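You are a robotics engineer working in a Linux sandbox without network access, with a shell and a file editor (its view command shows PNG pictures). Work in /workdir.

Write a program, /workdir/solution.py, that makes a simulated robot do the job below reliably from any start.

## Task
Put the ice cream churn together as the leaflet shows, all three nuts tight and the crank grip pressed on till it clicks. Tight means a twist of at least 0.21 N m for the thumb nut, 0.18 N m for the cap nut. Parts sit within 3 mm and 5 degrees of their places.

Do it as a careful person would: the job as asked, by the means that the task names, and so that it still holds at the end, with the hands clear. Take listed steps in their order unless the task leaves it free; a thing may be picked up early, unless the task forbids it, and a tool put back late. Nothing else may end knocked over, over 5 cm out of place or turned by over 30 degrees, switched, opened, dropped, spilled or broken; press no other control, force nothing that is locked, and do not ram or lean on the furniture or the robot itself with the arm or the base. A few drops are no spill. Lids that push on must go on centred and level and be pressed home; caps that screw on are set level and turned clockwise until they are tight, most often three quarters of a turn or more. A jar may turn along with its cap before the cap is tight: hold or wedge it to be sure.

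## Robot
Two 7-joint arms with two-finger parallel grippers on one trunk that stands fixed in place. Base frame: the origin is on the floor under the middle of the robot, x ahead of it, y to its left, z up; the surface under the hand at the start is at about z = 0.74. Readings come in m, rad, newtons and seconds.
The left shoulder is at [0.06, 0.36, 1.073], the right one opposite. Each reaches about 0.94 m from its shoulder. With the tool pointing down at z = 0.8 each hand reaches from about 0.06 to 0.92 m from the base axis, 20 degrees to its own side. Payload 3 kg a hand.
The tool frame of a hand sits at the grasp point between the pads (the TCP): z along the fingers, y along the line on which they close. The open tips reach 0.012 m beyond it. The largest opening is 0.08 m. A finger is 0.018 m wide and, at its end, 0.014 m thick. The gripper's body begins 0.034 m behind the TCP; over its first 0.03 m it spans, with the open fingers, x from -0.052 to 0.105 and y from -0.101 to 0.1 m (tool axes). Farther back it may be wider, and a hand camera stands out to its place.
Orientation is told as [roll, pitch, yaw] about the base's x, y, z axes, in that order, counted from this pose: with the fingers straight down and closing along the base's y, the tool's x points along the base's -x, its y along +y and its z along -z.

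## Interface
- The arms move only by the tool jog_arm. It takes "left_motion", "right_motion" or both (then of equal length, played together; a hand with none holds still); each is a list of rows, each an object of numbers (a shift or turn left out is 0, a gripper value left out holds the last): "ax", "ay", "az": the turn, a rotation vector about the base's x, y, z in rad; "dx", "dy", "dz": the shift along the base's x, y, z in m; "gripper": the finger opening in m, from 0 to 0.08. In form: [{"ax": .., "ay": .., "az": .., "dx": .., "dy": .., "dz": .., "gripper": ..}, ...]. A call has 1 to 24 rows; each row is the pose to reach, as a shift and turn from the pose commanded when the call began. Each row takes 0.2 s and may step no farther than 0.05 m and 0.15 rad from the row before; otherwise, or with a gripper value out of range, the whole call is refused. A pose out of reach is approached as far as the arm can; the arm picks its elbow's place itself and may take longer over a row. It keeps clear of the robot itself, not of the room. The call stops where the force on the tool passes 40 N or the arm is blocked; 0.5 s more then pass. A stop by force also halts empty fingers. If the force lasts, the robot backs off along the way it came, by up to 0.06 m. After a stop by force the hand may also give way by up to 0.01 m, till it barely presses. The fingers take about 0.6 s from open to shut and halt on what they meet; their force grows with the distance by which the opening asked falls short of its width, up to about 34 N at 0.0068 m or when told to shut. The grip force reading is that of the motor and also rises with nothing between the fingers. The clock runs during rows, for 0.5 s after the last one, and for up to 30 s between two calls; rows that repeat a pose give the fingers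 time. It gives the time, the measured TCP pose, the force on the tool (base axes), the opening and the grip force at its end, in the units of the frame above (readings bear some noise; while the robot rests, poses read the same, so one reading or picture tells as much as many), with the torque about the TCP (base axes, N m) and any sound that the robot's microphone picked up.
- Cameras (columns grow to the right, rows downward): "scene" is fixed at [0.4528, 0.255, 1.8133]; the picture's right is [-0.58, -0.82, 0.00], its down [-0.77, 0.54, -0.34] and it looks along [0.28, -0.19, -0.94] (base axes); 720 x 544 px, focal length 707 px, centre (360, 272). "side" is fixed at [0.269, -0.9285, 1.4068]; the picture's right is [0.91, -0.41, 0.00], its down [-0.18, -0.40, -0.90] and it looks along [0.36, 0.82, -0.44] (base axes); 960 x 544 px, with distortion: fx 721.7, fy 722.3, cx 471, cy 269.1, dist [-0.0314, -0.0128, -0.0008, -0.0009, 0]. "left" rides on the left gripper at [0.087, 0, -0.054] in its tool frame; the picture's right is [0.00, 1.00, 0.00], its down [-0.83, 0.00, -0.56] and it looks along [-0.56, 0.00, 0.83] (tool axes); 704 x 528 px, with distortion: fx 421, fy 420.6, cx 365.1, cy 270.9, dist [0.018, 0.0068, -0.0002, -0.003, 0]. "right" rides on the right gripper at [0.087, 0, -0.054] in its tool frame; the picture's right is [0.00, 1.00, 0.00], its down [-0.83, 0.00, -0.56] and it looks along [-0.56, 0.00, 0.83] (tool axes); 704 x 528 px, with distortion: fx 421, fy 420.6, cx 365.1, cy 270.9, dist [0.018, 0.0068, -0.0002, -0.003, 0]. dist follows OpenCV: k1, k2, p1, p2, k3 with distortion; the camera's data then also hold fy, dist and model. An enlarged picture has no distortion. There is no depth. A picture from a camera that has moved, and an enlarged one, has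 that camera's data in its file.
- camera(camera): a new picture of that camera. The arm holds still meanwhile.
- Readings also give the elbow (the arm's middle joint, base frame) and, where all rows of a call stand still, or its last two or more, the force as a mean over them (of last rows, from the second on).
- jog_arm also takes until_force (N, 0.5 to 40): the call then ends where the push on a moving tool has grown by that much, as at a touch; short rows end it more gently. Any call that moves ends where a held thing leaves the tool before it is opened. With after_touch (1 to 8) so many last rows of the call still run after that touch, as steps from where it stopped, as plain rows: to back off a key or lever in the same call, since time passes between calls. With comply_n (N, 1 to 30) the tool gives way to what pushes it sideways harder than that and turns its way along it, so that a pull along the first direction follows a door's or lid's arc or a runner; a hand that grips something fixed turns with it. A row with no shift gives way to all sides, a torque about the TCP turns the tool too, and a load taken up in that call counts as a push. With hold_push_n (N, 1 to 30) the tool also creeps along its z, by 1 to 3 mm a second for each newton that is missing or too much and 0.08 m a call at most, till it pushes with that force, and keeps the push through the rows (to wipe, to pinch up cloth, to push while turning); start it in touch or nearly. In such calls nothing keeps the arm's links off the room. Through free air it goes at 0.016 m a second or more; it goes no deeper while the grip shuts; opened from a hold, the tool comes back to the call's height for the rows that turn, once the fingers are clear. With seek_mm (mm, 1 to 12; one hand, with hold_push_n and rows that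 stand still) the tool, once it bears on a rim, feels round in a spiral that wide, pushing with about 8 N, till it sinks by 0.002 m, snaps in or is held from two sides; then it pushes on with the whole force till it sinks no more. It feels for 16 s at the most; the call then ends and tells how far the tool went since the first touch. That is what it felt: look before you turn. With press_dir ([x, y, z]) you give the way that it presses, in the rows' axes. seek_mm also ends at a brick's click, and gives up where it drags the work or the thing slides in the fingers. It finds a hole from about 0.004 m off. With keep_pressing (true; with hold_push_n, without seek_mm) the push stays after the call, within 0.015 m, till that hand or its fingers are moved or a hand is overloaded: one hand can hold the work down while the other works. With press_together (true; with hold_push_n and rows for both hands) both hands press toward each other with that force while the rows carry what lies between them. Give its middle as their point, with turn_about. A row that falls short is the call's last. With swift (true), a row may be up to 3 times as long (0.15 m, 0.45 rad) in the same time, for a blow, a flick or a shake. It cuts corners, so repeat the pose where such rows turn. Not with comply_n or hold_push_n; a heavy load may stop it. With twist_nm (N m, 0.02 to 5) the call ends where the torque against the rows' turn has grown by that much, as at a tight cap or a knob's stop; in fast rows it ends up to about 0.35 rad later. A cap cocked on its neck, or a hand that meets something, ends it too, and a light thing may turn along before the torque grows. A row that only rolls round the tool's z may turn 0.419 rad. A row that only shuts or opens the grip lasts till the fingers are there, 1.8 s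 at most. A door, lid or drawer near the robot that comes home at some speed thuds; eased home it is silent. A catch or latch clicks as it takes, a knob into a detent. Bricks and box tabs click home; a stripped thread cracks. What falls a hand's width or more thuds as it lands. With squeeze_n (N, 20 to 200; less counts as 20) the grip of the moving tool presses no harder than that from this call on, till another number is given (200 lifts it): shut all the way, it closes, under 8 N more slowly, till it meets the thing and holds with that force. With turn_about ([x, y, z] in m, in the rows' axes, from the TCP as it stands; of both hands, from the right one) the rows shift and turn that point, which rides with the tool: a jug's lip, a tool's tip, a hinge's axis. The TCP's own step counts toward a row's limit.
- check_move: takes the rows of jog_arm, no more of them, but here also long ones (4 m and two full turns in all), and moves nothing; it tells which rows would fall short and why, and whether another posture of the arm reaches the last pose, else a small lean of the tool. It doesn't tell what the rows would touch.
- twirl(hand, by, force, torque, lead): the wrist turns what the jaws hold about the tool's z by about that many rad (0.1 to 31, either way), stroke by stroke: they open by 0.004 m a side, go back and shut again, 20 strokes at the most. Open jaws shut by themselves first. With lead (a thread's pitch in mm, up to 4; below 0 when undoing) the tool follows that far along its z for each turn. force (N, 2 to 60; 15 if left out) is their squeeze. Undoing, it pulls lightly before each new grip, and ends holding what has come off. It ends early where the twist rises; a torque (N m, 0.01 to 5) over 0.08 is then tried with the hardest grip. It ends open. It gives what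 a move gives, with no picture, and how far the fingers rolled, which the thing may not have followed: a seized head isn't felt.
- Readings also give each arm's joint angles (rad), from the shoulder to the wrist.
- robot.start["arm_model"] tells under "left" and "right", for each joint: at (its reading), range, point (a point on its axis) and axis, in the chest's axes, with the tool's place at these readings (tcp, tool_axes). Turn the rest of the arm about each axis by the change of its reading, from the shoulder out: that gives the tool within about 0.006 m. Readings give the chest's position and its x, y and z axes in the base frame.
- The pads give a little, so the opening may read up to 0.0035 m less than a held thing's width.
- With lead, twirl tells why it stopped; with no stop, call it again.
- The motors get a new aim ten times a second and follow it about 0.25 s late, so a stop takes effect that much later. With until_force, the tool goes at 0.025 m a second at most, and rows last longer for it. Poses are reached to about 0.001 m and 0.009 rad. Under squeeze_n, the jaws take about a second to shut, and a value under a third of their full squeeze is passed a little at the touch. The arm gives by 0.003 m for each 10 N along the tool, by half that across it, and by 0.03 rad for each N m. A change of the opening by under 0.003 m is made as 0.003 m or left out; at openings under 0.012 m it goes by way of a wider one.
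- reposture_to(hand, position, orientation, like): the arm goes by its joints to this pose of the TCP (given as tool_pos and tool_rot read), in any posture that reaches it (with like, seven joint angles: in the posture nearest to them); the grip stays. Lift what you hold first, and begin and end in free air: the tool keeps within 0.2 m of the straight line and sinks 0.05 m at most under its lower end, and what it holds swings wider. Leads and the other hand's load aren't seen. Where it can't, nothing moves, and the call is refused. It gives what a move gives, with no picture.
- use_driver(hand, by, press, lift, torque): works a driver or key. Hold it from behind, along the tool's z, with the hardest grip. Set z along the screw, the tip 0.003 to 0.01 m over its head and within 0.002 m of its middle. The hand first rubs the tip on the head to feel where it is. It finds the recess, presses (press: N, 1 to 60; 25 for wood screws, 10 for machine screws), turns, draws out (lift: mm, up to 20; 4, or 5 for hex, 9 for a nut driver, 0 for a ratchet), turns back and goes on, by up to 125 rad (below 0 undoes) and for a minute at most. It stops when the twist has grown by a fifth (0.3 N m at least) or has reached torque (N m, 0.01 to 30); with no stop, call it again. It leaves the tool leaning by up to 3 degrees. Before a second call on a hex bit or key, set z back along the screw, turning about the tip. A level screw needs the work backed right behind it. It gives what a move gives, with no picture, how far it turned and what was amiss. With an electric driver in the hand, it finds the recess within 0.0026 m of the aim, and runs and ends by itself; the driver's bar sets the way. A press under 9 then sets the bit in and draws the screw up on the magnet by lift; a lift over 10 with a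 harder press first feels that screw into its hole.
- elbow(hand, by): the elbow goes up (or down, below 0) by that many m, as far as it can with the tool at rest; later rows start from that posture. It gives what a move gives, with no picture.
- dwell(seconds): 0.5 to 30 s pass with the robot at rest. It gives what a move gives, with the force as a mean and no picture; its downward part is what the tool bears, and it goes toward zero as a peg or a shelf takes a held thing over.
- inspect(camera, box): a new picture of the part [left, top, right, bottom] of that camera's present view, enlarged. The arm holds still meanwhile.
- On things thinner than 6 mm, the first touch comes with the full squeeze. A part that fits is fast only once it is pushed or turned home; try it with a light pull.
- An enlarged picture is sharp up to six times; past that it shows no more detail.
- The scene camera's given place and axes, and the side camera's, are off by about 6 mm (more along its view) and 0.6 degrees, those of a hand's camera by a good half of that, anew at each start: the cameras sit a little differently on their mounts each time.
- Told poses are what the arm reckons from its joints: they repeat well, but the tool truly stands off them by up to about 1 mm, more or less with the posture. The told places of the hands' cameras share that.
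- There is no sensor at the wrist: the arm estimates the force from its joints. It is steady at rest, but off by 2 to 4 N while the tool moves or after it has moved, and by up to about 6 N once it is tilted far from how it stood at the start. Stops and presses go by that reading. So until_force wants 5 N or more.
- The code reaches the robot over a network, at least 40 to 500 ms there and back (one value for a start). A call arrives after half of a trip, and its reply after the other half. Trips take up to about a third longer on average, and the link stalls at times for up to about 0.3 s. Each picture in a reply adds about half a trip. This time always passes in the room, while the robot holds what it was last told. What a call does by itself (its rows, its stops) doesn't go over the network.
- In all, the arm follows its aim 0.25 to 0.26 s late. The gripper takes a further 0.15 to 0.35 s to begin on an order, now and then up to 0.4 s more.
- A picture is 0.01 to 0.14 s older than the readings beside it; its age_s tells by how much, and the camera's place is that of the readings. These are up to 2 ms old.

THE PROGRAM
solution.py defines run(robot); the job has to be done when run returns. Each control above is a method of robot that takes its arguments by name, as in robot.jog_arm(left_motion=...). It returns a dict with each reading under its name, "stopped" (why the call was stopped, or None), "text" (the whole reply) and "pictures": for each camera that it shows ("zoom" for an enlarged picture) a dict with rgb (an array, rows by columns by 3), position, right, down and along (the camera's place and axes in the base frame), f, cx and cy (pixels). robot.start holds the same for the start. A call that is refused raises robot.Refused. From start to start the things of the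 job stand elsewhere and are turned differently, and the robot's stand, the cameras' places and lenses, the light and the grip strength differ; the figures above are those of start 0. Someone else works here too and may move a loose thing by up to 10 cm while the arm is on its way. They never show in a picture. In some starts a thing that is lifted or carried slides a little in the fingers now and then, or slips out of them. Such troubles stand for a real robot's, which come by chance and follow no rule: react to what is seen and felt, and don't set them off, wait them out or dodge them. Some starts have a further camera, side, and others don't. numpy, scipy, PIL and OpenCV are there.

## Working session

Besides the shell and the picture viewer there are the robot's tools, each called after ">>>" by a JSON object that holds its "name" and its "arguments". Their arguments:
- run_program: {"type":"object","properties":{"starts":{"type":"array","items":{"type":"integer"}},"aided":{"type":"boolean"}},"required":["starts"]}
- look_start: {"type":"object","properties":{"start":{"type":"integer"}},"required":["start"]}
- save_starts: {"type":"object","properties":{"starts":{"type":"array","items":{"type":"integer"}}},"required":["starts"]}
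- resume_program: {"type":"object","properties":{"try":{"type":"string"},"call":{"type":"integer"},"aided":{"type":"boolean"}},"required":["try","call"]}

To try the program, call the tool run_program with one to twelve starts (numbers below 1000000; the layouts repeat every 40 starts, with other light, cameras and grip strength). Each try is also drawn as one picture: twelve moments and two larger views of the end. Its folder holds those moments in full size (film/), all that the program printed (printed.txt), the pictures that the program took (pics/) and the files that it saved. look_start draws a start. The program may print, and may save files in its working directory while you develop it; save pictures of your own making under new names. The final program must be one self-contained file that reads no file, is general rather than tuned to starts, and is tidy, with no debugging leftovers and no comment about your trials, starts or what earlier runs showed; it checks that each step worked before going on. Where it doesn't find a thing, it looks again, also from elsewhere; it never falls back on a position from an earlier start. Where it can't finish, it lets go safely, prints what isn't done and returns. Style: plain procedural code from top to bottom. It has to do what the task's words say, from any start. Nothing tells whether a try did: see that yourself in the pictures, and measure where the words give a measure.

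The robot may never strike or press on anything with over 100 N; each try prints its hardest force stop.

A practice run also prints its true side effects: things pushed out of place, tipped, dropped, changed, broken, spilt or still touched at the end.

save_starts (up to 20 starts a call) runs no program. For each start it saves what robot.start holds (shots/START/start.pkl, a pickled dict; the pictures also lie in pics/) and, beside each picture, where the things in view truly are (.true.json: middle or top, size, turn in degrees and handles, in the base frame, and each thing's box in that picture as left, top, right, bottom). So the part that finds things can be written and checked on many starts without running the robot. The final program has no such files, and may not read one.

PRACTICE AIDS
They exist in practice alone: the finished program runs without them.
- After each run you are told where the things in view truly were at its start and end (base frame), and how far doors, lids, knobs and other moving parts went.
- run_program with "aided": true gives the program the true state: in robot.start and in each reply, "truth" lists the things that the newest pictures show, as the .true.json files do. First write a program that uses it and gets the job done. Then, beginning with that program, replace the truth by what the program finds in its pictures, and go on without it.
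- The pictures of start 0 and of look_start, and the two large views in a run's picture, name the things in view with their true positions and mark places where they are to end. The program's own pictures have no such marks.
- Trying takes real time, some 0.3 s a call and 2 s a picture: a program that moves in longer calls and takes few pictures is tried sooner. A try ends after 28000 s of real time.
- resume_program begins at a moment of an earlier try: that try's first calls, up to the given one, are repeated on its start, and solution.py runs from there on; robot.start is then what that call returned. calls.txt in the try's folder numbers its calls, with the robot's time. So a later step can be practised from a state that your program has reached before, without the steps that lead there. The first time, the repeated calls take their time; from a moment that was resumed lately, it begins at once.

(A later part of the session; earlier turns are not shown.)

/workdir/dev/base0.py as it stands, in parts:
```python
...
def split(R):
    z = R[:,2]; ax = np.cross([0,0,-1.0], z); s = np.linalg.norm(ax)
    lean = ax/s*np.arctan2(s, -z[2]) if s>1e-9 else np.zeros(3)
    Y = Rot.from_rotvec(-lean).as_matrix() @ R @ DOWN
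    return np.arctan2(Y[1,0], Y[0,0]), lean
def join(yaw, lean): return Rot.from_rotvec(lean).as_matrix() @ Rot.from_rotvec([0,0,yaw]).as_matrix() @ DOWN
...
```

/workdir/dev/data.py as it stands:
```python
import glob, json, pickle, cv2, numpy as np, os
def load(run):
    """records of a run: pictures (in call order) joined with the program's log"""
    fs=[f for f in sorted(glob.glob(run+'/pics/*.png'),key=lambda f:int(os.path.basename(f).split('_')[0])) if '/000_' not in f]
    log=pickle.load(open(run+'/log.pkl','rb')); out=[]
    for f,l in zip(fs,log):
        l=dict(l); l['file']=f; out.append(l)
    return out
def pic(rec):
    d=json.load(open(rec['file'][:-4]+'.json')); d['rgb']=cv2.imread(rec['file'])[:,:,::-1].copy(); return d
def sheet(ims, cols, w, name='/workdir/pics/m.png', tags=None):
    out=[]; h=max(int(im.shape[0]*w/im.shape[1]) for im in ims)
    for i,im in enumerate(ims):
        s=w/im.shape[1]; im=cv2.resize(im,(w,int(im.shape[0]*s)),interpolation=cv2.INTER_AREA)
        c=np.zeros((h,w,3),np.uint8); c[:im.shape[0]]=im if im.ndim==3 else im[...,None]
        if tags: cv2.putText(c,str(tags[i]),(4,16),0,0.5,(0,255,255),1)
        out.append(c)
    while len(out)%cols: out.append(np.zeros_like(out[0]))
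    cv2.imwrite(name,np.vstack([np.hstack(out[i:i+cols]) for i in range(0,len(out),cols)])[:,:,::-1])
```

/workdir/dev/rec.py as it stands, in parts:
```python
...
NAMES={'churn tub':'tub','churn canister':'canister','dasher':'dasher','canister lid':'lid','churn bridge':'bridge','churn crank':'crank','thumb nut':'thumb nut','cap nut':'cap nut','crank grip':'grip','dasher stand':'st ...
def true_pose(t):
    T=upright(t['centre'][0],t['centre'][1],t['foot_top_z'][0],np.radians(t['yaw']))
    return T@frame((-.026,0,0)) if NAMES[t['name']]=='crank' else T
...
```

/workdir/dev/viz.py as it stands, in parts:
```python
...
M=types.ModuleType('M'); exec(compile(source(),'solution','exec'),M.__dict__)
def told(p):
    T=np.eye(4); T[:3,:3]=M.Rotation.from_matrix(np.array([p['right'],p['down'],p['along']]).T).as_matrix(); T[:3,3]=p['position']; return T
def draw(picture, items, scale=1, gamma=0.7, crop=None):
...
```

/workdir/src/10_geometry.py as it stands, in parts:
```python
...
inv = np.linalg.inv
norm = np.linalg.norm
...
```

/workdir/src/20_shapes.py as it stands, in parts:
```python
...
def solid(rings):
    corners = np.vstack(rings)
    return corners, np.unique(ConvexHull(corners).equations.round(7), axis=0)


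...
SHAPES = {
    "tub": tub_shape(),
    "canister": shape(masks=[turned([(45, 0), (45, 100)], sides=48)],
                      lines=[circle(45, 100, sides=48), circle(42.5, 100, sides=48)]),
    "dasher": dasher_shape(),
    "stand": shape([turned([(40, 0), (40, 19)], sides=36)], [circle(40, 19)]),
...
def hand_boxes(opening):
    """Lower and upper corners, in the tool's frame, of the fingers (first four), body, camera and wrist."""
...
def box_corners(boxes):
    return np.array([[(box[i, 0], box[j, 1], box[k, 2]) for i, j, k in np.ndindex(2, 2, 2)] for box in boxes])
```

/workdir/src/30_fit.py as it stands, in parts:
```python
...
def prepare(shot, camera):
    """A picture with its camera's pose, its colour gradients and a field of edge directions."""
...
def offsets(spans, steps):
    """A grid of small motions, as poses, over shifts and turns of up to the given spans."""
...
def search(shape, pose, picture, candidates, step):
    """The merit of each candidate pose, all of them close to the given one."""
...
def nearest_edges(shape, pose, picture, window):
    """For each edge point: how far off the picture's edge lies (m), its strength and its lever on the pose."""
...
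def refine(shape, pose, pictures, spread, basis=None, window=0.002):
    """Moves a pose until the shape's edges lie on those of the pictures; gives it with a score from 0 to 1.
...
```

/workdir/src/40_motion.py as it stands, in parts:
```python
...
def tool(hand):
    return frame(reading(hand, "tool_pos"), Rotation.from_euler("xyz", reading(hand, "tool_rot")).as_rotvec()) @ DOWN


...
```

>>> {"name": "run_program", "arguments": {"starts": [1,2,3,5,7,9], "aided": true}}

```text
start 1: the program ran to its end; ended at 204 s after 78 calls; force stops 0; side effects: none; picture: runs/018_start1/film.png
truly, at the start (base frame, m): churn tub middle [0.785, 0.153, 0.821], turned -96.0 degrees; churn canister middle [0.61, 0.302, 0.79], turned -75.0 degrees; dasher middle [0.77, 0.354, 0.82], turned -107.0 degrees; canister lid middle [0.839, 0.51, 0.753], turned -117.0 degrees; churn bridge middle [0.679, -0.014, 0.746], turned -10.0 degrees; churn crank middle [0.855, -0.095, 0.758], turned -100.0 degrees; thumb nut middle [0.628, -0.116, 0.747], turned -108.0 degrees; thumb nut middle [0.681, -0.15, 0.747], turned -93.0 degrees; cap nut middle [0.733, -0.127, 0.75], turned -83.0 degrees; crank grip middle [0.822, -0.208, 0.763], turned -80.0 degrees; dasher stand middle [0.77, 0.354, 0.751], turned -107.0 degrees
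truly, at the end (base frame, m): churn tub middle [0.785, 0.153, 0.821], turned -96.0 degrees; churn canister middle [0.61, 0.302, 0.79], turned -75.0 degrees; dasher middle [0.77, 0.354, 0.82], turned -107.0 degrees; canister lid middle [0.839, 0.51, 0.753], turned -117.0 degrees; churn bridge middle [0.679, -0.014, 0.746], turned -10.0 degrees; churn crank middle [0.855, -0.095, 0.758], turned -100.0 degrees; thumb nut middle [0.628, -0.116, 0.747], turned -108.0 degrees; thumb nut middle [0.681, -0.15, 0.747], turned -93.0 degrees; cap nut middle [0.676, -0.099, 0.75], turned -80.0 degrees; crank grip middle [0.822, -0.208, 0.763], turned -80.0 degrees; dasher stand middle [0.77, 0.354, 0.751], turned -107.0 degrees; jar lid middle [0.676, -0.705, 0.76], turned -90.0 degrees

start 2: the program ran to its end; ended at 177 s after 79 calls; force stops 0; side effects: none; picture: runs/018_start2/film.png
truly, at the start (base frame, m): churn tub middle [0.763, 0.146, 0.821], turned -92.0 degrees; churn canister middle [0.612, 0.369, 0.79], turned -80.0 degrees; dasher middle [0.755, 0.318, 0.82], turned -98.0 degrees; canister lid middle [0.756, 0.498, 0.753], turned -105.0 degrees; churn bridge middle [0.716, -0.014, 0.746], turned -1.0 degrees; churn crank middle [0.818, -0.101, 0.758], turned -96.0 degrees; thumb nut middle [0.578, -0.064, 0.747], turned -103.0 degrees; thumb nut middle [0.687, -0.139, 0.747], turned -87.0 degrees; cap nut middle [0.754, -0.109, 0.75], turned -101.0 degrees; crank grip middle [0.814, -0.204, 0.763], turned -95.0 degrees; dasher stand middle [0.755, 0.318, 0.751], turned -98.0 degrees
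truly, at the end (base frame, m): churn tub middle [0.763, 0.146, 0.821], turned -92.0 degrees; churn canister middle [0.612, 0.369, 0.79], turned -80.0 degrees; dasher middle [0.755, 0.318, 0.82], turned -98.0 degrees; canister lid middle [0.756, 0.498, 0.753], turned -105.0 degrees; churn bridge middle [0.716, -0.014, 0.746], turned -1.0 degrees; churn crank middle [0.818, -0.101, 0.758], turned -96.0 degrees; thumb nut middle [0.578, -0.064, 0.747], turned -103.0 degrees; thumb nut middle [0.687, -0.139, 0.747], turned -87.0 degrees; cap nut middle [0.754, -0.109, 0.75], turned -101.0 degrees; crank grip middle [0.814, -0.204, 0.763], turned -95.0 degrees; dasher stand middle [0.755, 0.318, 0.751], turned -98.0 degrees; jar lid middle [0.676, -0.705, 0.76], turned -90.0 degrees

start 3: the program ran to its end; ended at 180 s after 79 calls; force stops 0; side effects: none; picture: runs/018_start3/film.png
truly, at the start (base frame, m): churn tub middle [0.757, 0.17, 0.821], turned -89.0 degrees; churn canister middle [0.615, 0.374, 0.79], turned -83.0 degrees; dasher middle [0.745, 0.352, 0.82], turned -97.0 degrees; canister lid middle [0.77, 0.502, 0.753], turned -125.0 degrees; churn bridge middle [0.753, -0.041, 0.746], turned -6.0 degrees; churn crank middle [0.872, -0.132, 0.758], turned -111.0 degrees; thumb nut middle [0.735, 0.023, 0.747], turned -90.0 degrees; thumb nut middle [0.628, -0.129, 0.747], turned -124.0 degrees; cap nut middle [0.686, -0.127, 0.75], turned -81.0 degrees; crank grip middle [0.689, -0.186, 0.763], turned -76.0 degrees; dasher stand middle [0.745, 0.352, 0.751], turned -97.0 degrees
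truly, at the end (base frame, m): churn tub middle [0.757, 0.17, 0.821], turned -89.0 degrees; churn canister middle [0.615, 0.374, 0.79], turned -83.0 degrees; dasher middle [0.745, 0.352, 0.82], turned -97.0 degrees; canister lid middle [0.77, 0.502, 0.753], turned -125.0 degrees; churn bridge middle [0.753, -0.041, 0.746], turned -6.0 degrees; churn crank middle [0.872, -0.132, 0.758], turned -111.0 degrees; thumb nut middle [0.735, 0.023, 0.747], turned -90.0 degrees; thumb nut middle [0.628, -0.129, 0.747], turned -124.0 degrees; cap nut middle [0.686, -0.127, 0.75], turned -81.0 degrees; crank grip middle [0.689, -0.186, 0.763], turned -76.0 degrees; dasher stand middle [0.745, 0.352, 0.751], turned -97.0 degrees; jar lid middle [0.676, -0.705, 0.76], turned -90.0 degrees

start 5: the program ran to its end; ended at 191 s after 78 calls; force stops 0; side effects: none; picture: runs/018_start5/film.png
truly, at the start (base frame, m): churn tub middle [0.787, 0.154, 0.821], turned -88.0 degrees; churn canister middle [0.617, 0.241, 0.79], turned -94.0 degrees; dasher middle [0.792, 0.333, 0.82], turned -105.0 degrees; canister lid middle [0.658, 0.441, 0.753], turned -58.0 degrees; churn bridge middle [0.698, -0.029, 0.746], turned -2.0 degrees; churn crank middle [0.855, -0.113, 0.758], turned -102.0 degrees; thumb nut middle [0.672, -0.099, 0.747], turned -73.0 degrees; thumb nut middle [0.598, -0.128, 0.747], turned -106.0 degrees; cap nut middle [0.756, -0.147, 0.75], turned -97.0 degrees; crank grip middle [0.766, -0.211, 0.763], turned -69.0 degrees; dasher stand middle [0.792, 0.333, 0.751], turned -105.0 degrees
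truly, at the end (base frame, m): churn tub middle [0.787, 0.154, 0.821], turned -88.0 degrees; churn canister middle [0.617, 0.241, 0.79], turned -94.0 degrees; dasher middle [0.792, 0.333, 0.82], turned -105.0 degrees; canister lid middle [0.658, 0.441, 0.753], turned -58.0 degrees; churn bridge middle [0.698, -0.029, 0.746], turned -2.0 degrees; churn crank middle [0.855, -0.113, 0.758], turned -102.0 degrees; thumb nut middle [0.672, -0.099, 0.747], turned -73.0 degrees; thumb nut middle [0.598, -0.128, 0.747], turned -106.0 degrees; cap nut middle [0.756, -0.147, 0.75], turned -97.0 degrees; crank grip middle [0.766, -0.211, 0.763], turned -69.0 degrees; dasher stand middle [0.792, 0.333, 0.751], turned -105.0 degrees; jar lid middle [0.676, -0.705, 0.76], turned -90.0 degrees

start 7: the program ran to its end; ended at 185 s after 78 calls; force stops 0; side effects: none; picture: runs/018_start7/film.png
truly, at the start (base frame, m): churn tub middle [0.731, 0.159, 0.821], turned -95.0 degrees; churn canister middle [0.623, 0.358, 0.79], turned -91.0 degrees; dasher middle [0.738, 0.351, 0.82], turned -82.0 degrees; canister lid middle [0.802, 0.481, 0.753], turned -76.0 degrees; churn bridge middle [0.693, -0.028, 0.746], turned 5.0 degrees; churn crank middle [0.888, -0.067, 0.758], turned -111.0 degrees; thumb nut middle [0.601, -0.085, 0.747], turned -96.0 degrees; thumb nut middle [0.66, -0.137, 0.747], turned -91.0 degrees; cap nut middle [0.719, -0.104, 0.75], turned -101.0 degrees; crank grip middle [0.851, -0.206, 0.763], turned -69.0 degrees; dasher stand middle [0.738, 0.351, 0.751], turned -82.0 degrees
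truly, at the end (base frame, m): churn tub middle [0.731, 0.159, 0.821], turned -95.0 degrees; churn canister middle [0.623, 0.358, 0.79], turned -91.0 degrees; dasher middle [0.738, 0.351, 0.82], turned -82.0 degrees; canister lid middle [0.802, 0.481, 0.753], turned -76.0 degrees; churn bridge middle [0.693, -0.028, 0.746], turned 5.0 degrees; churn crank middle [0.888, -0.067, 0.758], turned -111.0 degrees; thumb nut middle [0.601, -0.085, 0.747], turned -96.0 degrees; thumb nut middle [0.66, -0.137, 0.747], turned -91.0 degrees; cap nut middle [0.719, -0.104, 0.75], turned -101.0 degrees; crank grip middle [0.851, -0.206, 0.763], turned -69.0 degrees; dasher stand middle [0.738, 0.351, 0.751], turned -82.0 degrees; jar lid middle [0.676, -0.705, 0.76], turned -90.0 degrees

start 9: the program ran to its end; ended at 184 s after 79 calls; force stops 0; side effects: none; picture: runs/018_start9/film.png
truly, at the start (base frame, m): churn tub middle [0.772, 0.148, 0.821], turned -69.0 degrees; churn canister middle [0.611, 0.349, 0.79], turned -81.0 degrees; dasher middle [0.752, 0.365, 0.82], turned -86.0 degrees; canister lid middle [0.671, 0.505, 0.753], turned -70.0 degrees; churn bridge middle [0.758, -0.019, 0.746], turned -2.0 degrees; churn crank middle [0.838, -0.098, 0.758], turned -81.0 degrees; thumb nut middle [0.596, -0.017, 0.747], turned -89.0 degrees; thumb nut middle [0.676, -0.155, 0.747], turned -82.0 degrees; cap nut middle [0.704, -0.078, 0.75], turned -108.0 degrees; crank grip middle [0.724, -0.213, 0.763], turned -86.0 degrees; dasher stand middle [0.752, 0.365, 0.751], turned -86.0 degrees
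truly, at the end (base frame, m): churn tub middle [0.772, 0.148, 0.821], turned -69.0 degrees; churn canister middle [0.611, 0.349, 0.79], turned -81.0 degrees; dasher middle [0.752, 0.365, 0.82], turned -86.0 degrees; canister lid middle [0.671, 0.505, 0.753], turned -70.0 degrees; churn bridge middle [0.758, -0.019, 0.746], turned -2.0 degrees; churn crank middle [0.838, -0.098, 0.758], turned -81.0 degrees; thumb nut middle [0.596, -0.017, 0.747], turned -89.0 degrees; thumb nut middle [0.676, -0.155, 0.747], turned -82.0 degrees; cap nut middle [0.704, -0.078, 0.75], turned -108.0 degrees; crank grip middle [0.724, -0.213, 0.763], turned -86.0 degrees; dasher stand middle [0.752, 0.365, 0.751], turned -86.0 degrees; jar lid middle [0.676, -0.705, 0.76], turned -90.0 degrees
```

```bash
cd /workdir; cat runs/018_start*/printed.txt | cut -c1-200 | head; cat > dev/ds.py <<'EOF'
from viz import *
exec(open('/workdir/dev/rec.py').read().split('NAMES=')[1].join(['NAMES=','']),M.__dict__)
def calib(rec, spread=[.004]*3+[.006]*3):
    P=M.prepare(pic(rec),M.MOUNT)
    c=M.offsets((.010,.010,.014,0,0,0),(.001,)*3+(1,)*3)
    m=M.search(M.OPEN_PADS,np.eye(4),P,c,.001); T=c[m.argmax()]
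    T,sc=M.refine(M.OPEN_PADS,T,[P],spread,basis=T@M.MOUNT,window=.001)
    return M.inv(T)@M.MOUNT, sc
def dataset(run):
    R=load(run); mount={}; out=[]
    for r in R:
        if r['tag']=='pads': mount[r['hand']]=calib(r)[0]
        elif r['hand'] in mount:
            p=pic(r); tool=told(p)@M.inv(M.MOUNT); P=M.prepare(p,tool@mount[r['hand']]); P['tool']=tool
            P['blockers']=[([M.solid([c]) for c in M.box_corners(M.hand_boxes(r['opening'])[:4])],tool)]
            P['rec']=r; out.append(P)
    return out
def truth_of(P,name):
    r=P['rec']; T0=r['things'].get(name); key={'first nut':'thumb nut','second nut':'thumb nut'}.get(name,name)
    c=[M.true_pose(t) for t in r['truth'] if M.NAMES.get(t['name'])==key]
    if not c: return T0
    return min(c,key=lambda T:np.linalg.norm(T[:2,3]-T0[:2,3])) if T0 is not None else c[0]
EOF
cat > /tmp/a.py <<'EOF'
import sys; sys.path.insert(0,'dev')
from ds import *
D=dataset('runs/018_start3')+dataset('runs/018_start9')
for names,f in ((['canister','dasher','lid','tub'],'m'),):
  ims=[]
  for n in names:
    for P in [P for P in D if P['rec']['tag']==n][:3]:
        T=truth_of(P,n); it=[(M.SHAPES[n],T)]
        if n=='dasher': it.append((M.SHAPES['stand'],truth_of(P,'stand')))
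        ims.append(draw(P,it,1))
  sheet(ims,3,660,'pics/%s.png'%f)
EOF
python3 /tmp/a.py
```

```text
(no output)
```

View /workdir/pics/m.png

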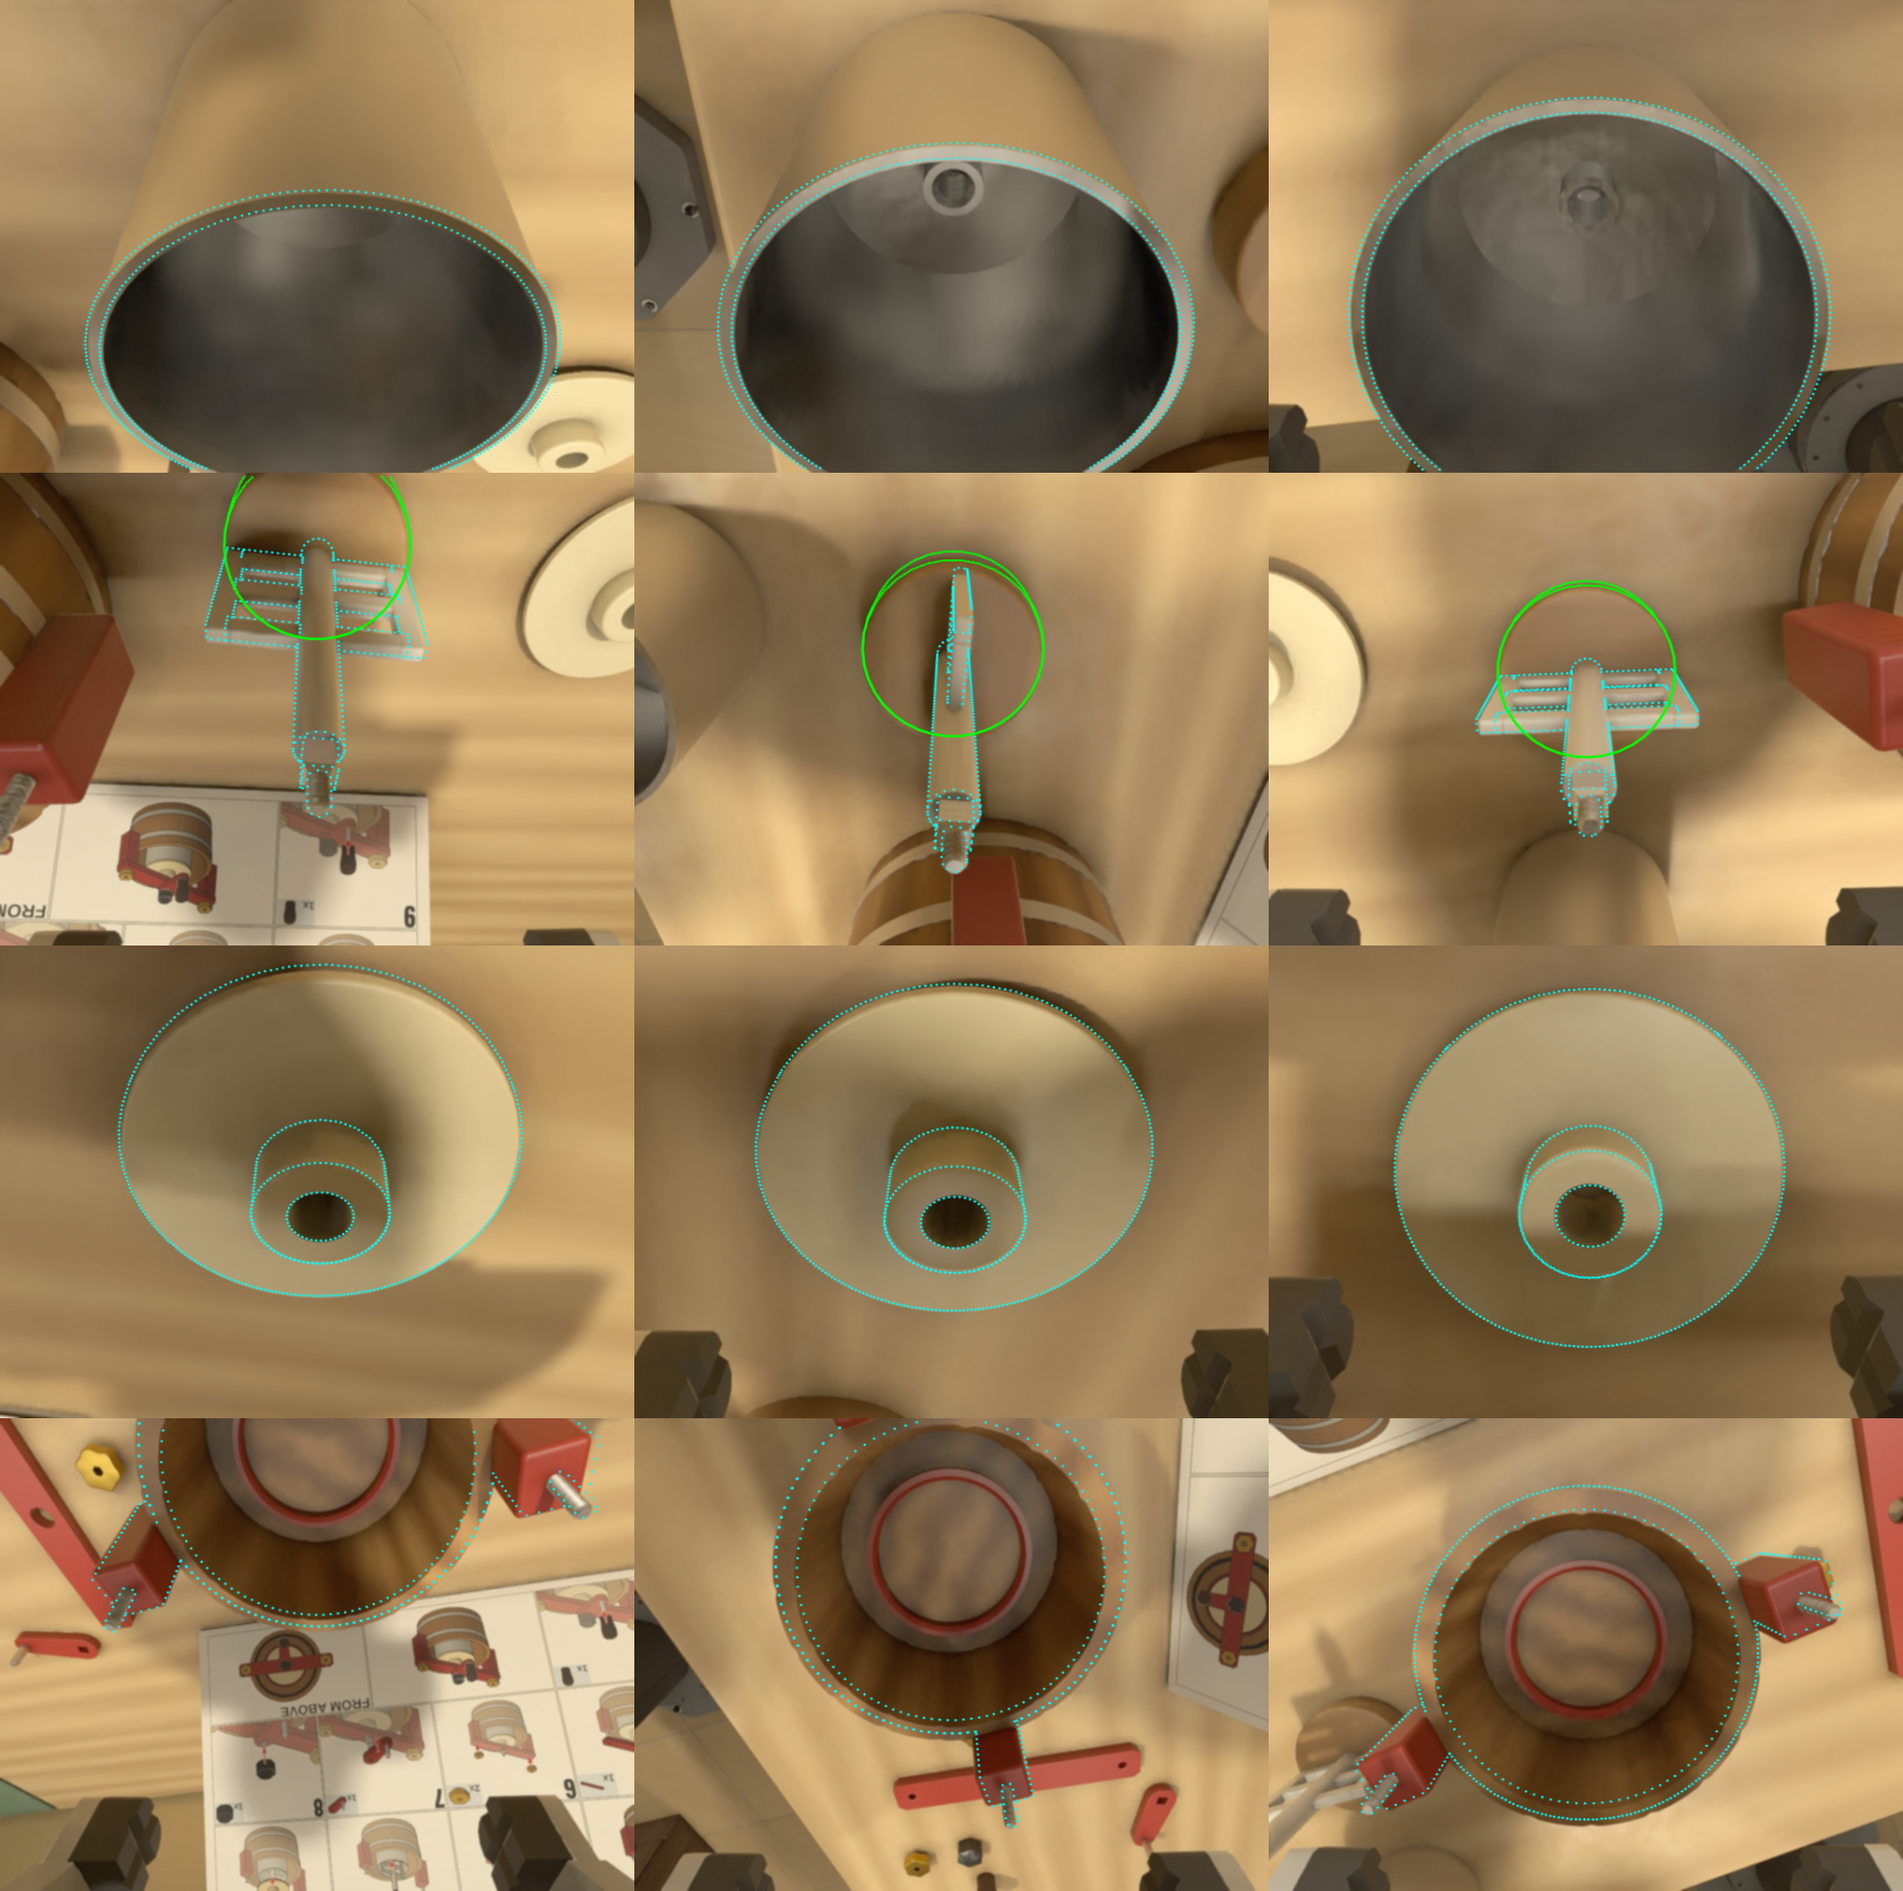

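```bash
cd /workdir; cat > /tmp/a.py <<'EOF'
import sys; sys.path.insert(0,'dev')
from ds import *
D=dataset('runs/018_start3')+dataset('runs/018_start9')
ims=[]
for n in ['bridge','crank','first nut','cap nut','grip']:
    for P in [P for P in D if P['rec']['tag']==n][3:]:
        T=truth_of(P,n); it=[(M.SHAPES[n],T)]
        ims.append(draw(P,it,1))
sheet(ims,3,520,'pics/m.png')
EOF
python3 /tmp/a.py
```

```text
(no output)
```

View /workdir/pics/m.png

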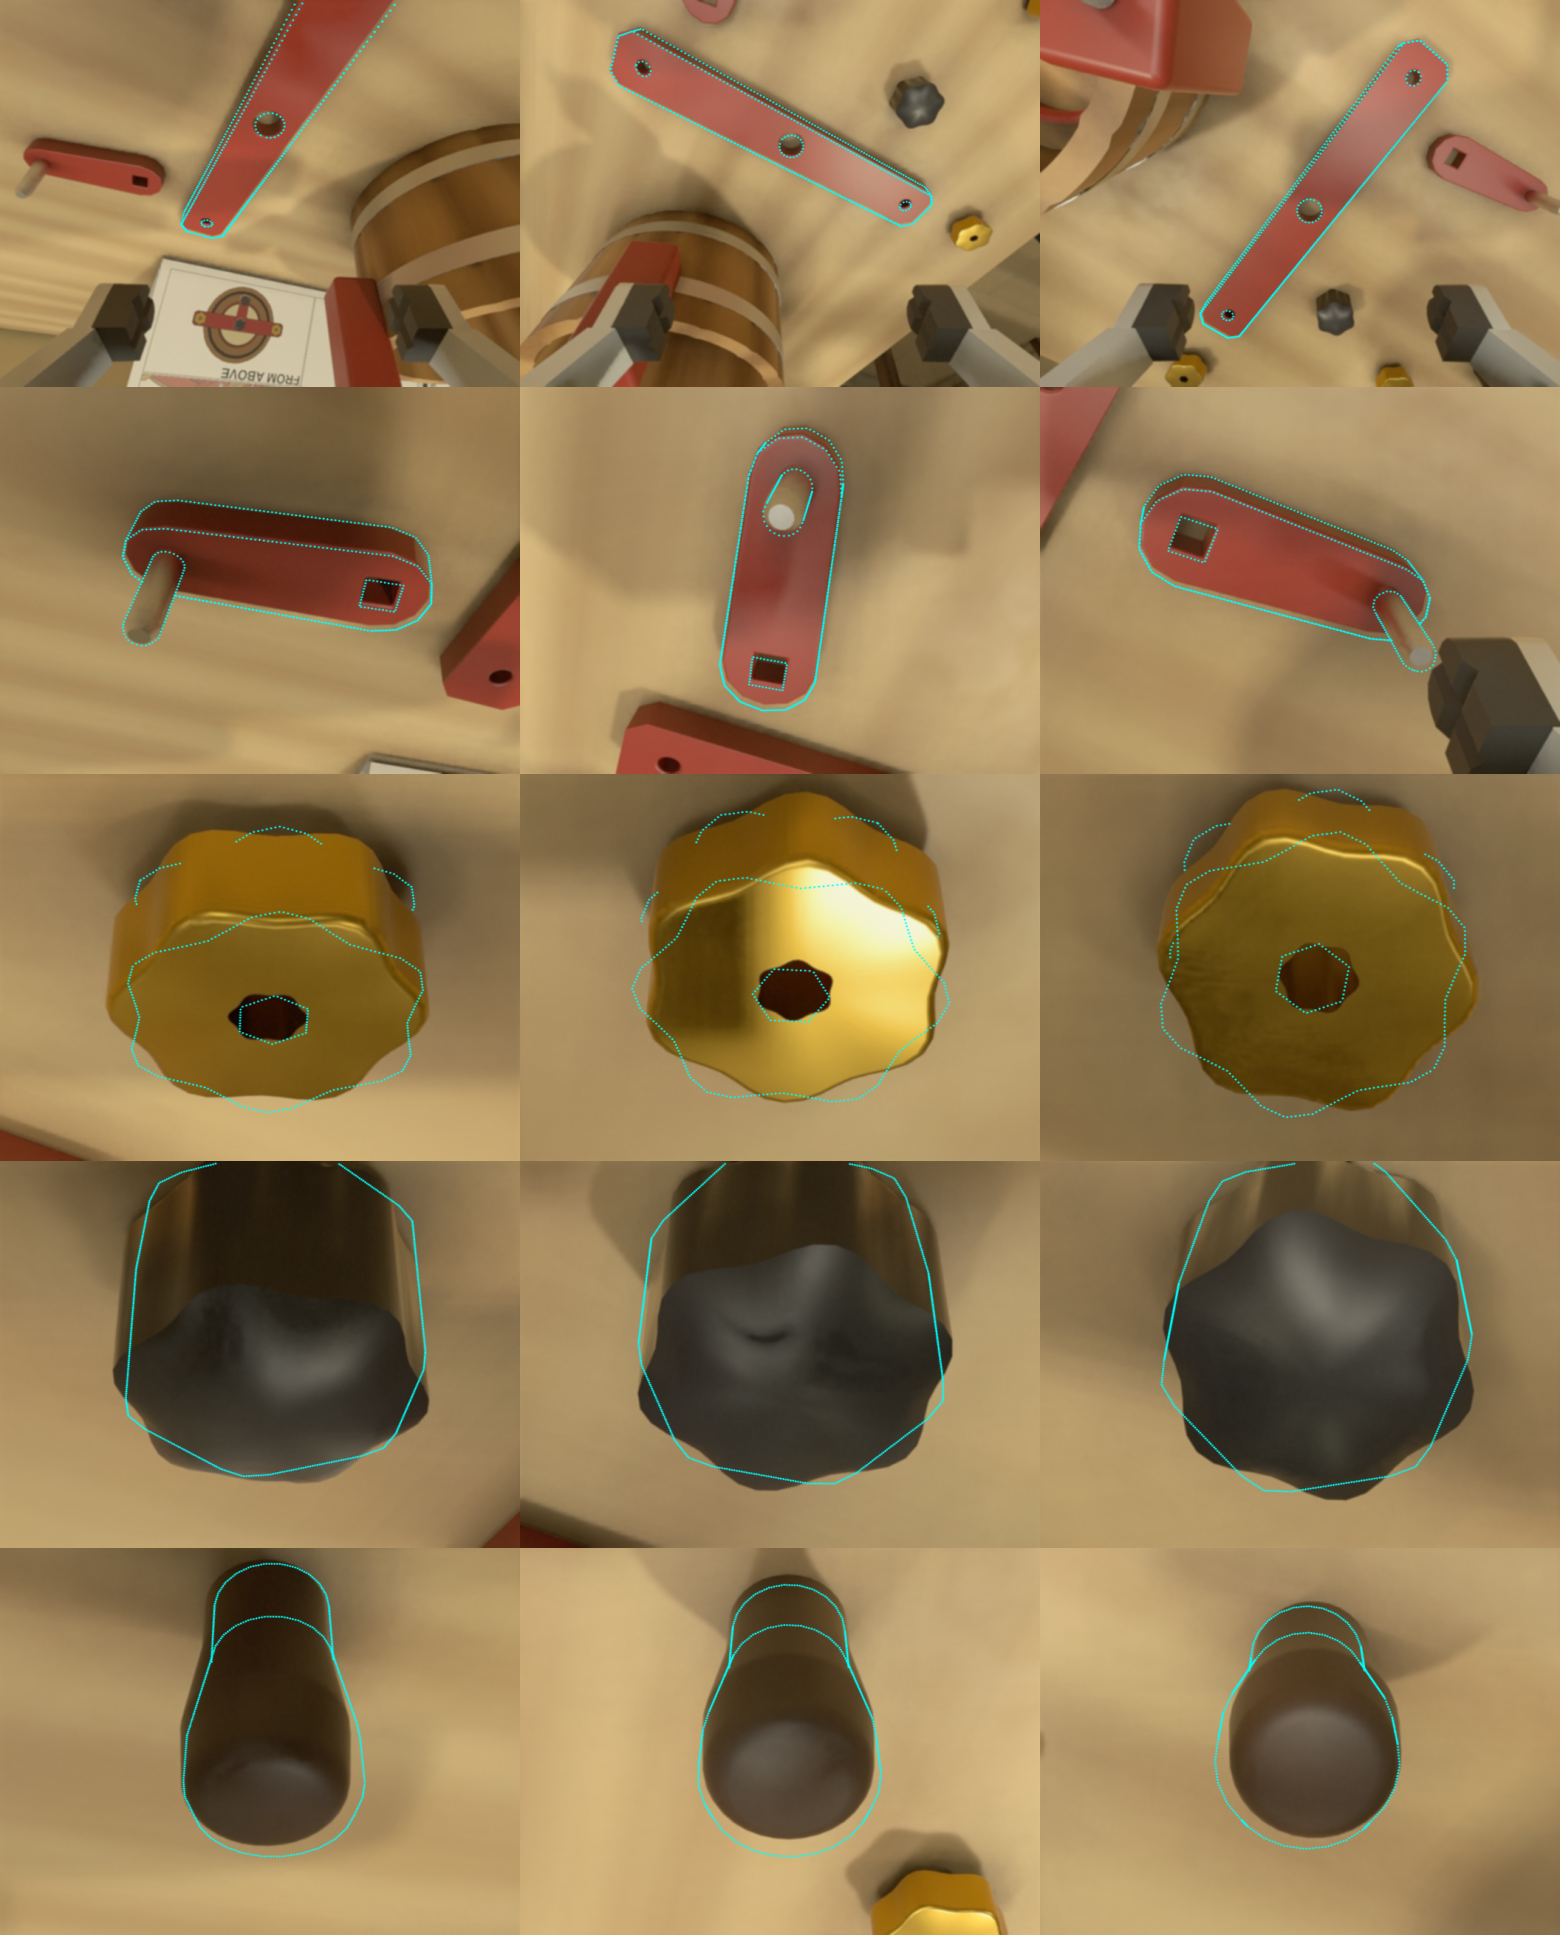

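```bash
cd /workdir; cat > dev/tune.py <<'EOF'
import sys; sys.path.insert(0,'/workdir/dev')
from ds import *
c,t,o,sh=M.circle,M.turned,M.oblong,M.shape
def plate(z,p):
    head, end = c(p['r0'], z, 0, 12)[3:10], c(p['r1'], z, p['L'], 12)[[9, 10, 11, 0, 1, 2, 3]]
    return np.vstack([head, end, head[:1]])
def tub(p):
    b,l=[t([(p['rb'],0),(p['ro'],p['h'])],sides=48)],[c(p['ro'],p['h'],sides=48),c(p['ri'],p['h'],sides=48)]
    for x in (-96,96):
        b+=[[o(p['lx'],p['ly'],z,x,1) for z in (p['lz0'],p['lz1'])],t([(p['rs'],136),(p['rs'],160),(2,p['top'])],x,12)]
    return sh(b,l)
def dasher(p):
    b=[t([(p['r'],19),(p['r'],p['sh'])]),[o(p['sq'],p['sq'],z) for z in (p['sh'],p['sqt'])],t([(3,p['sqt']),(3,151),(2,p['top'])],sides=12)]
    for s in (-1,1):
        b.append([o(p['w']/2,p['t'],z,s*(38-p['w']/2)) for z in (p['z0'],p['z2']+p['w'])])
        b+=[[o(12.5,p['t'],z+up,s*19) for up in (0,p['w'])] for z in (p['z0'],p['z1'],p['z2'])]
    return sh(b,[c(p['r'],p['sh']),o(p['sq'],p['sq'],p['sqt'])])
DEF={
 'canister':(lambda p: sh(masks=[t([(p['ro'],0),(p['ro'],100)],sides=48)],lines=[c(p['ro'],100,sides=48),c(p['ri'],100,sides=48)]),dict(ro=45,ri=42.5)),
 'lid':(lambda p: sh([t([(p['R'],p['z0']),(p['R'],p['z1'])],sides=48),t([(p['r'],p['z1']),(p['r'],25)])],[c(p['r'],25),c(p['b'],25)]),dict(R=47,z0=7,z1=10,r=15.5,b=7.5)),
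 'bridge':(lambda p: sh([[o(p['L'],p['W'],z,cut=p['cut']) for z in (p['z0'],12)]],[o(p['L'],p['W'],12,cut=p['cut']),c(p['b'],12),c(p['h'],12,-p['x']),c(p['h'],12,p['x'])]),dict(L=112,W=16,cut=6,b=7.7,h=4,x=96,z0=0)),
 'crank':(lambda p: sh([[plate(0,p),plate(p['h'],p)],t([(p['rp'],p['h']),(p['rp'],p['ch']),(p['rt'],37)],p['px'],12)],[plate(p['h'],p),o(p['sq'],p['sq'],p['h'])]),dict(r0=13.8,r1=11,L=55,h=11.5,rp=4,ch=34.5,rt=2.7,px=55,sq=5)),
 'first nut':(lambda p: sh(masks=[[c(p['r']-.6,z,lobes=p['a']) for z in (p['z'],15)],t([(9,0),(9,p['z'])])],lines=[c(p['r'],p['zt'],lobes=p['a']),c(p['r'],p['z'],lobes=p['a']),c(p['h'],15,lobes=p['ha'])]),dict(r=13.1,a=-.9,z=4.5,zt=14.7,h=3,ha=-.25)),
 'cap nut':(lambda p: sh([[c(p['r']-0,0,lobes=p['a']),c(p['r'],p['z'],lobes=p['a']),c(p['rt'],21)]],[c(p['r'],p['z'],lobes=p['a'])]),dict(r=12.7,a=-.9,z=17,rt=6)),
 'grip':(lambda p: sh([t([(p['r0'],0),(p['r0'],p['z1']),]),t([(p['r0'],p['z1']),(p['r2'],p['z2']),(p['r3'],p['z3']),(p['r4'],44.5),(p['r5'],46)])]),dict(r0=10.3,z1=14,r2=13,z2=30,r3=12,z3=40,r4=10,r5=6.5)),
 'tub':(tub,dict(rb=78,ro=86,ri=76,h=96,lx=12,ly=12,lz0=60,lz1=136,rs=3,top=162)),
 'dasher':(dasher,dict(r=7,sh=132,sq=4.5,sqt=142,top=153,w=7,t=2.5,z0=20,z1=46,z2=73)),
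 'stand':(lambda p: sh([t([(p['r'],0),(p['r'],p['h'])],sides=36)],[c(p['r'],p['h'])]),dict(r=40,h=19)),
}
def quality(s,T,P,w):
    m,st,_=M.nearest_edges(s,T,P,w); return np.mean(st*np.exp(-(m/(.45*w))**2)) if len(m) else 0
for name in sys.argv[1:]:
    make,p=DEF[name]; V=[]
    for s in (1,2,3,5,7,9):
        V+=[P for P in dataset('runs/018_start%d'%s) if P['rec']['tag']==('dasher' if name=='stand' else name) and truth_of(P,name) is not None]
    T0=[truth_of(P,name) for P in V]; rnd=name in ('canister','lid','grip','stand')
    for step in (1.0,.5,.25,.12):
        S=make(p); T=[M.refine(S,a,[P],[.0007,.0007,.0002,0,0,0 if rnd else .02],window=.0015)[0] for a,P in zip(T0,V)]
        w=.0006+.001*step; f=lambda p:(lambda S:np.mean([quality(S,a,P,w) for a,P in zip(T,V)]))(make(p)); best=f(p)
        for k in p:
            for sg in (1,-1):
                moved=False
                for it in range(8):
                    q=dict(p); q[k]=round(q[k]+sg*step*(.3 if k in('a','ha') else 1),2); v=f(q)
                    if v<=best+1e-4: break
                    p,best,moved=q,v,True
                if moved: break
    S=make(p); R=[M.refine(S,a,[P],[.003,.003,.0002,0,0,0 if rnd else .05],window=.0015) for a,P in zip(T0,V)]
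    E=np.array([P['tool'][:3,:3].T@(a[:3,3]-b[:3,3])*1000 for (a,_),b,P in zip(R,T0,V)])
    print(name,p,'score',np.round([r[1] for r in R],2).min(),np.mean([r[1] for r in R]).round(2),'err(tool) mean',E.mean(0).round(2),'sd',E.std(0).round(2),flush=True)
EOF
(python3 dev/tune.py canister lid bridge crank stand > /tmp/t1.txt 2>&1 &  python3 dev/tune.py 'first nut' 'cap nut' grip tub dasher > /tmp/t2.txt 2>&1; wait); cat /tmp/t1.txt /tmp/t2.txt
```

```text
canister {'ro': 44.76, 'ri': 42.25} score 0.65 0.88 err(tool) mean [-0.06 -0.08  0.27] sd [0.43 0.33 0.13]
lid {'R': 46.88, 'z0': 6.64, 'z1': 10.12, 'r': 15.75, 'b': 7.62} score 0.63 0.69 err(tool) mean [-0.14 -0.17  0.19] sd [0.49 0.4  0.17]
bridge {'L': 112, 'W': 15.88, 'cut': 6, 'b': 8.2, 'h': 3.75, 'x': 95.37, 'z0': 1.02} score 0.45 0.8 err(tool) mean [-0.01 -0.1   0.07] sd [0.81 0.62 0.17]
crank {'r0': 13.68, 'r1': 10.88, 'L': 54.12, 'h': 11.5, 'rp': 4, 'ch': 34.63, 'rt': 2.95, 'px': 54.5, 'sq': 4.75} score 0.73 0.84 err(tool) mean [ 0.26  0.23 -0.03] sd [0.73 0.6  0.16]
stand {'r': 40, 'h': 20.88} score 0.39 0.5 err(tool) mean [-0.02 -0.32 -0.01] sd [0.8  0.42 0.2 ]
first nut {'r': 13.1, 'a': -0.97, 'z': 4.25, 'zt': 14.7, 'h': 3.37, 'ha': -0.25} score 0.77 0.84 err(tool) mean [-0.29 -0.    0.04] sd [0.52 0.35 0.11]
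cap nut {'r': 12.82, 'a': -0.96, 'z': 17, 'rt': 4.0} score 0.0 0.67 err(tool) mean [-0.15 -0.05  0.01] sd [0.71 0.52 0.13]
grip {'r0': 10.42, 'z1': 12.23, 'r2': 12.88, 'z2': 30.5, 'r3': 12, 'z3': 41.62, 'r4': 9.63, 'r5': 6.5} score 0.78 0.83 err(tool) mean [-0.14 -0.03  0.08] sd [0.89 0.63 0.18]
tub {'rb': 78, 'ro': 86.12, 'ri': 75.88, 'h': 96.75, 'lx': 12, 'ly': 12, 'lz0': 58.75, 'lz1': 136, 'rs': 3, 'top': 162} score 0.32 0.42 err(tool) mean [-0.48 -0.03 -0.  ] sd [0.66 0.46 0.15]
dasher {'r': 7, 'sh': 132, 'sq': 4.25, 'sqt': 141.01, 'top': 153.25, 'w': 8.62, 't': 2.5, 'z0': 20.12, 'z1': 46.25, 'z2': 72.38} score 0.58 0.64 err(tool) mean [-0.08 -0.14  0.01] sd [0.61 0.36 0.16]
```

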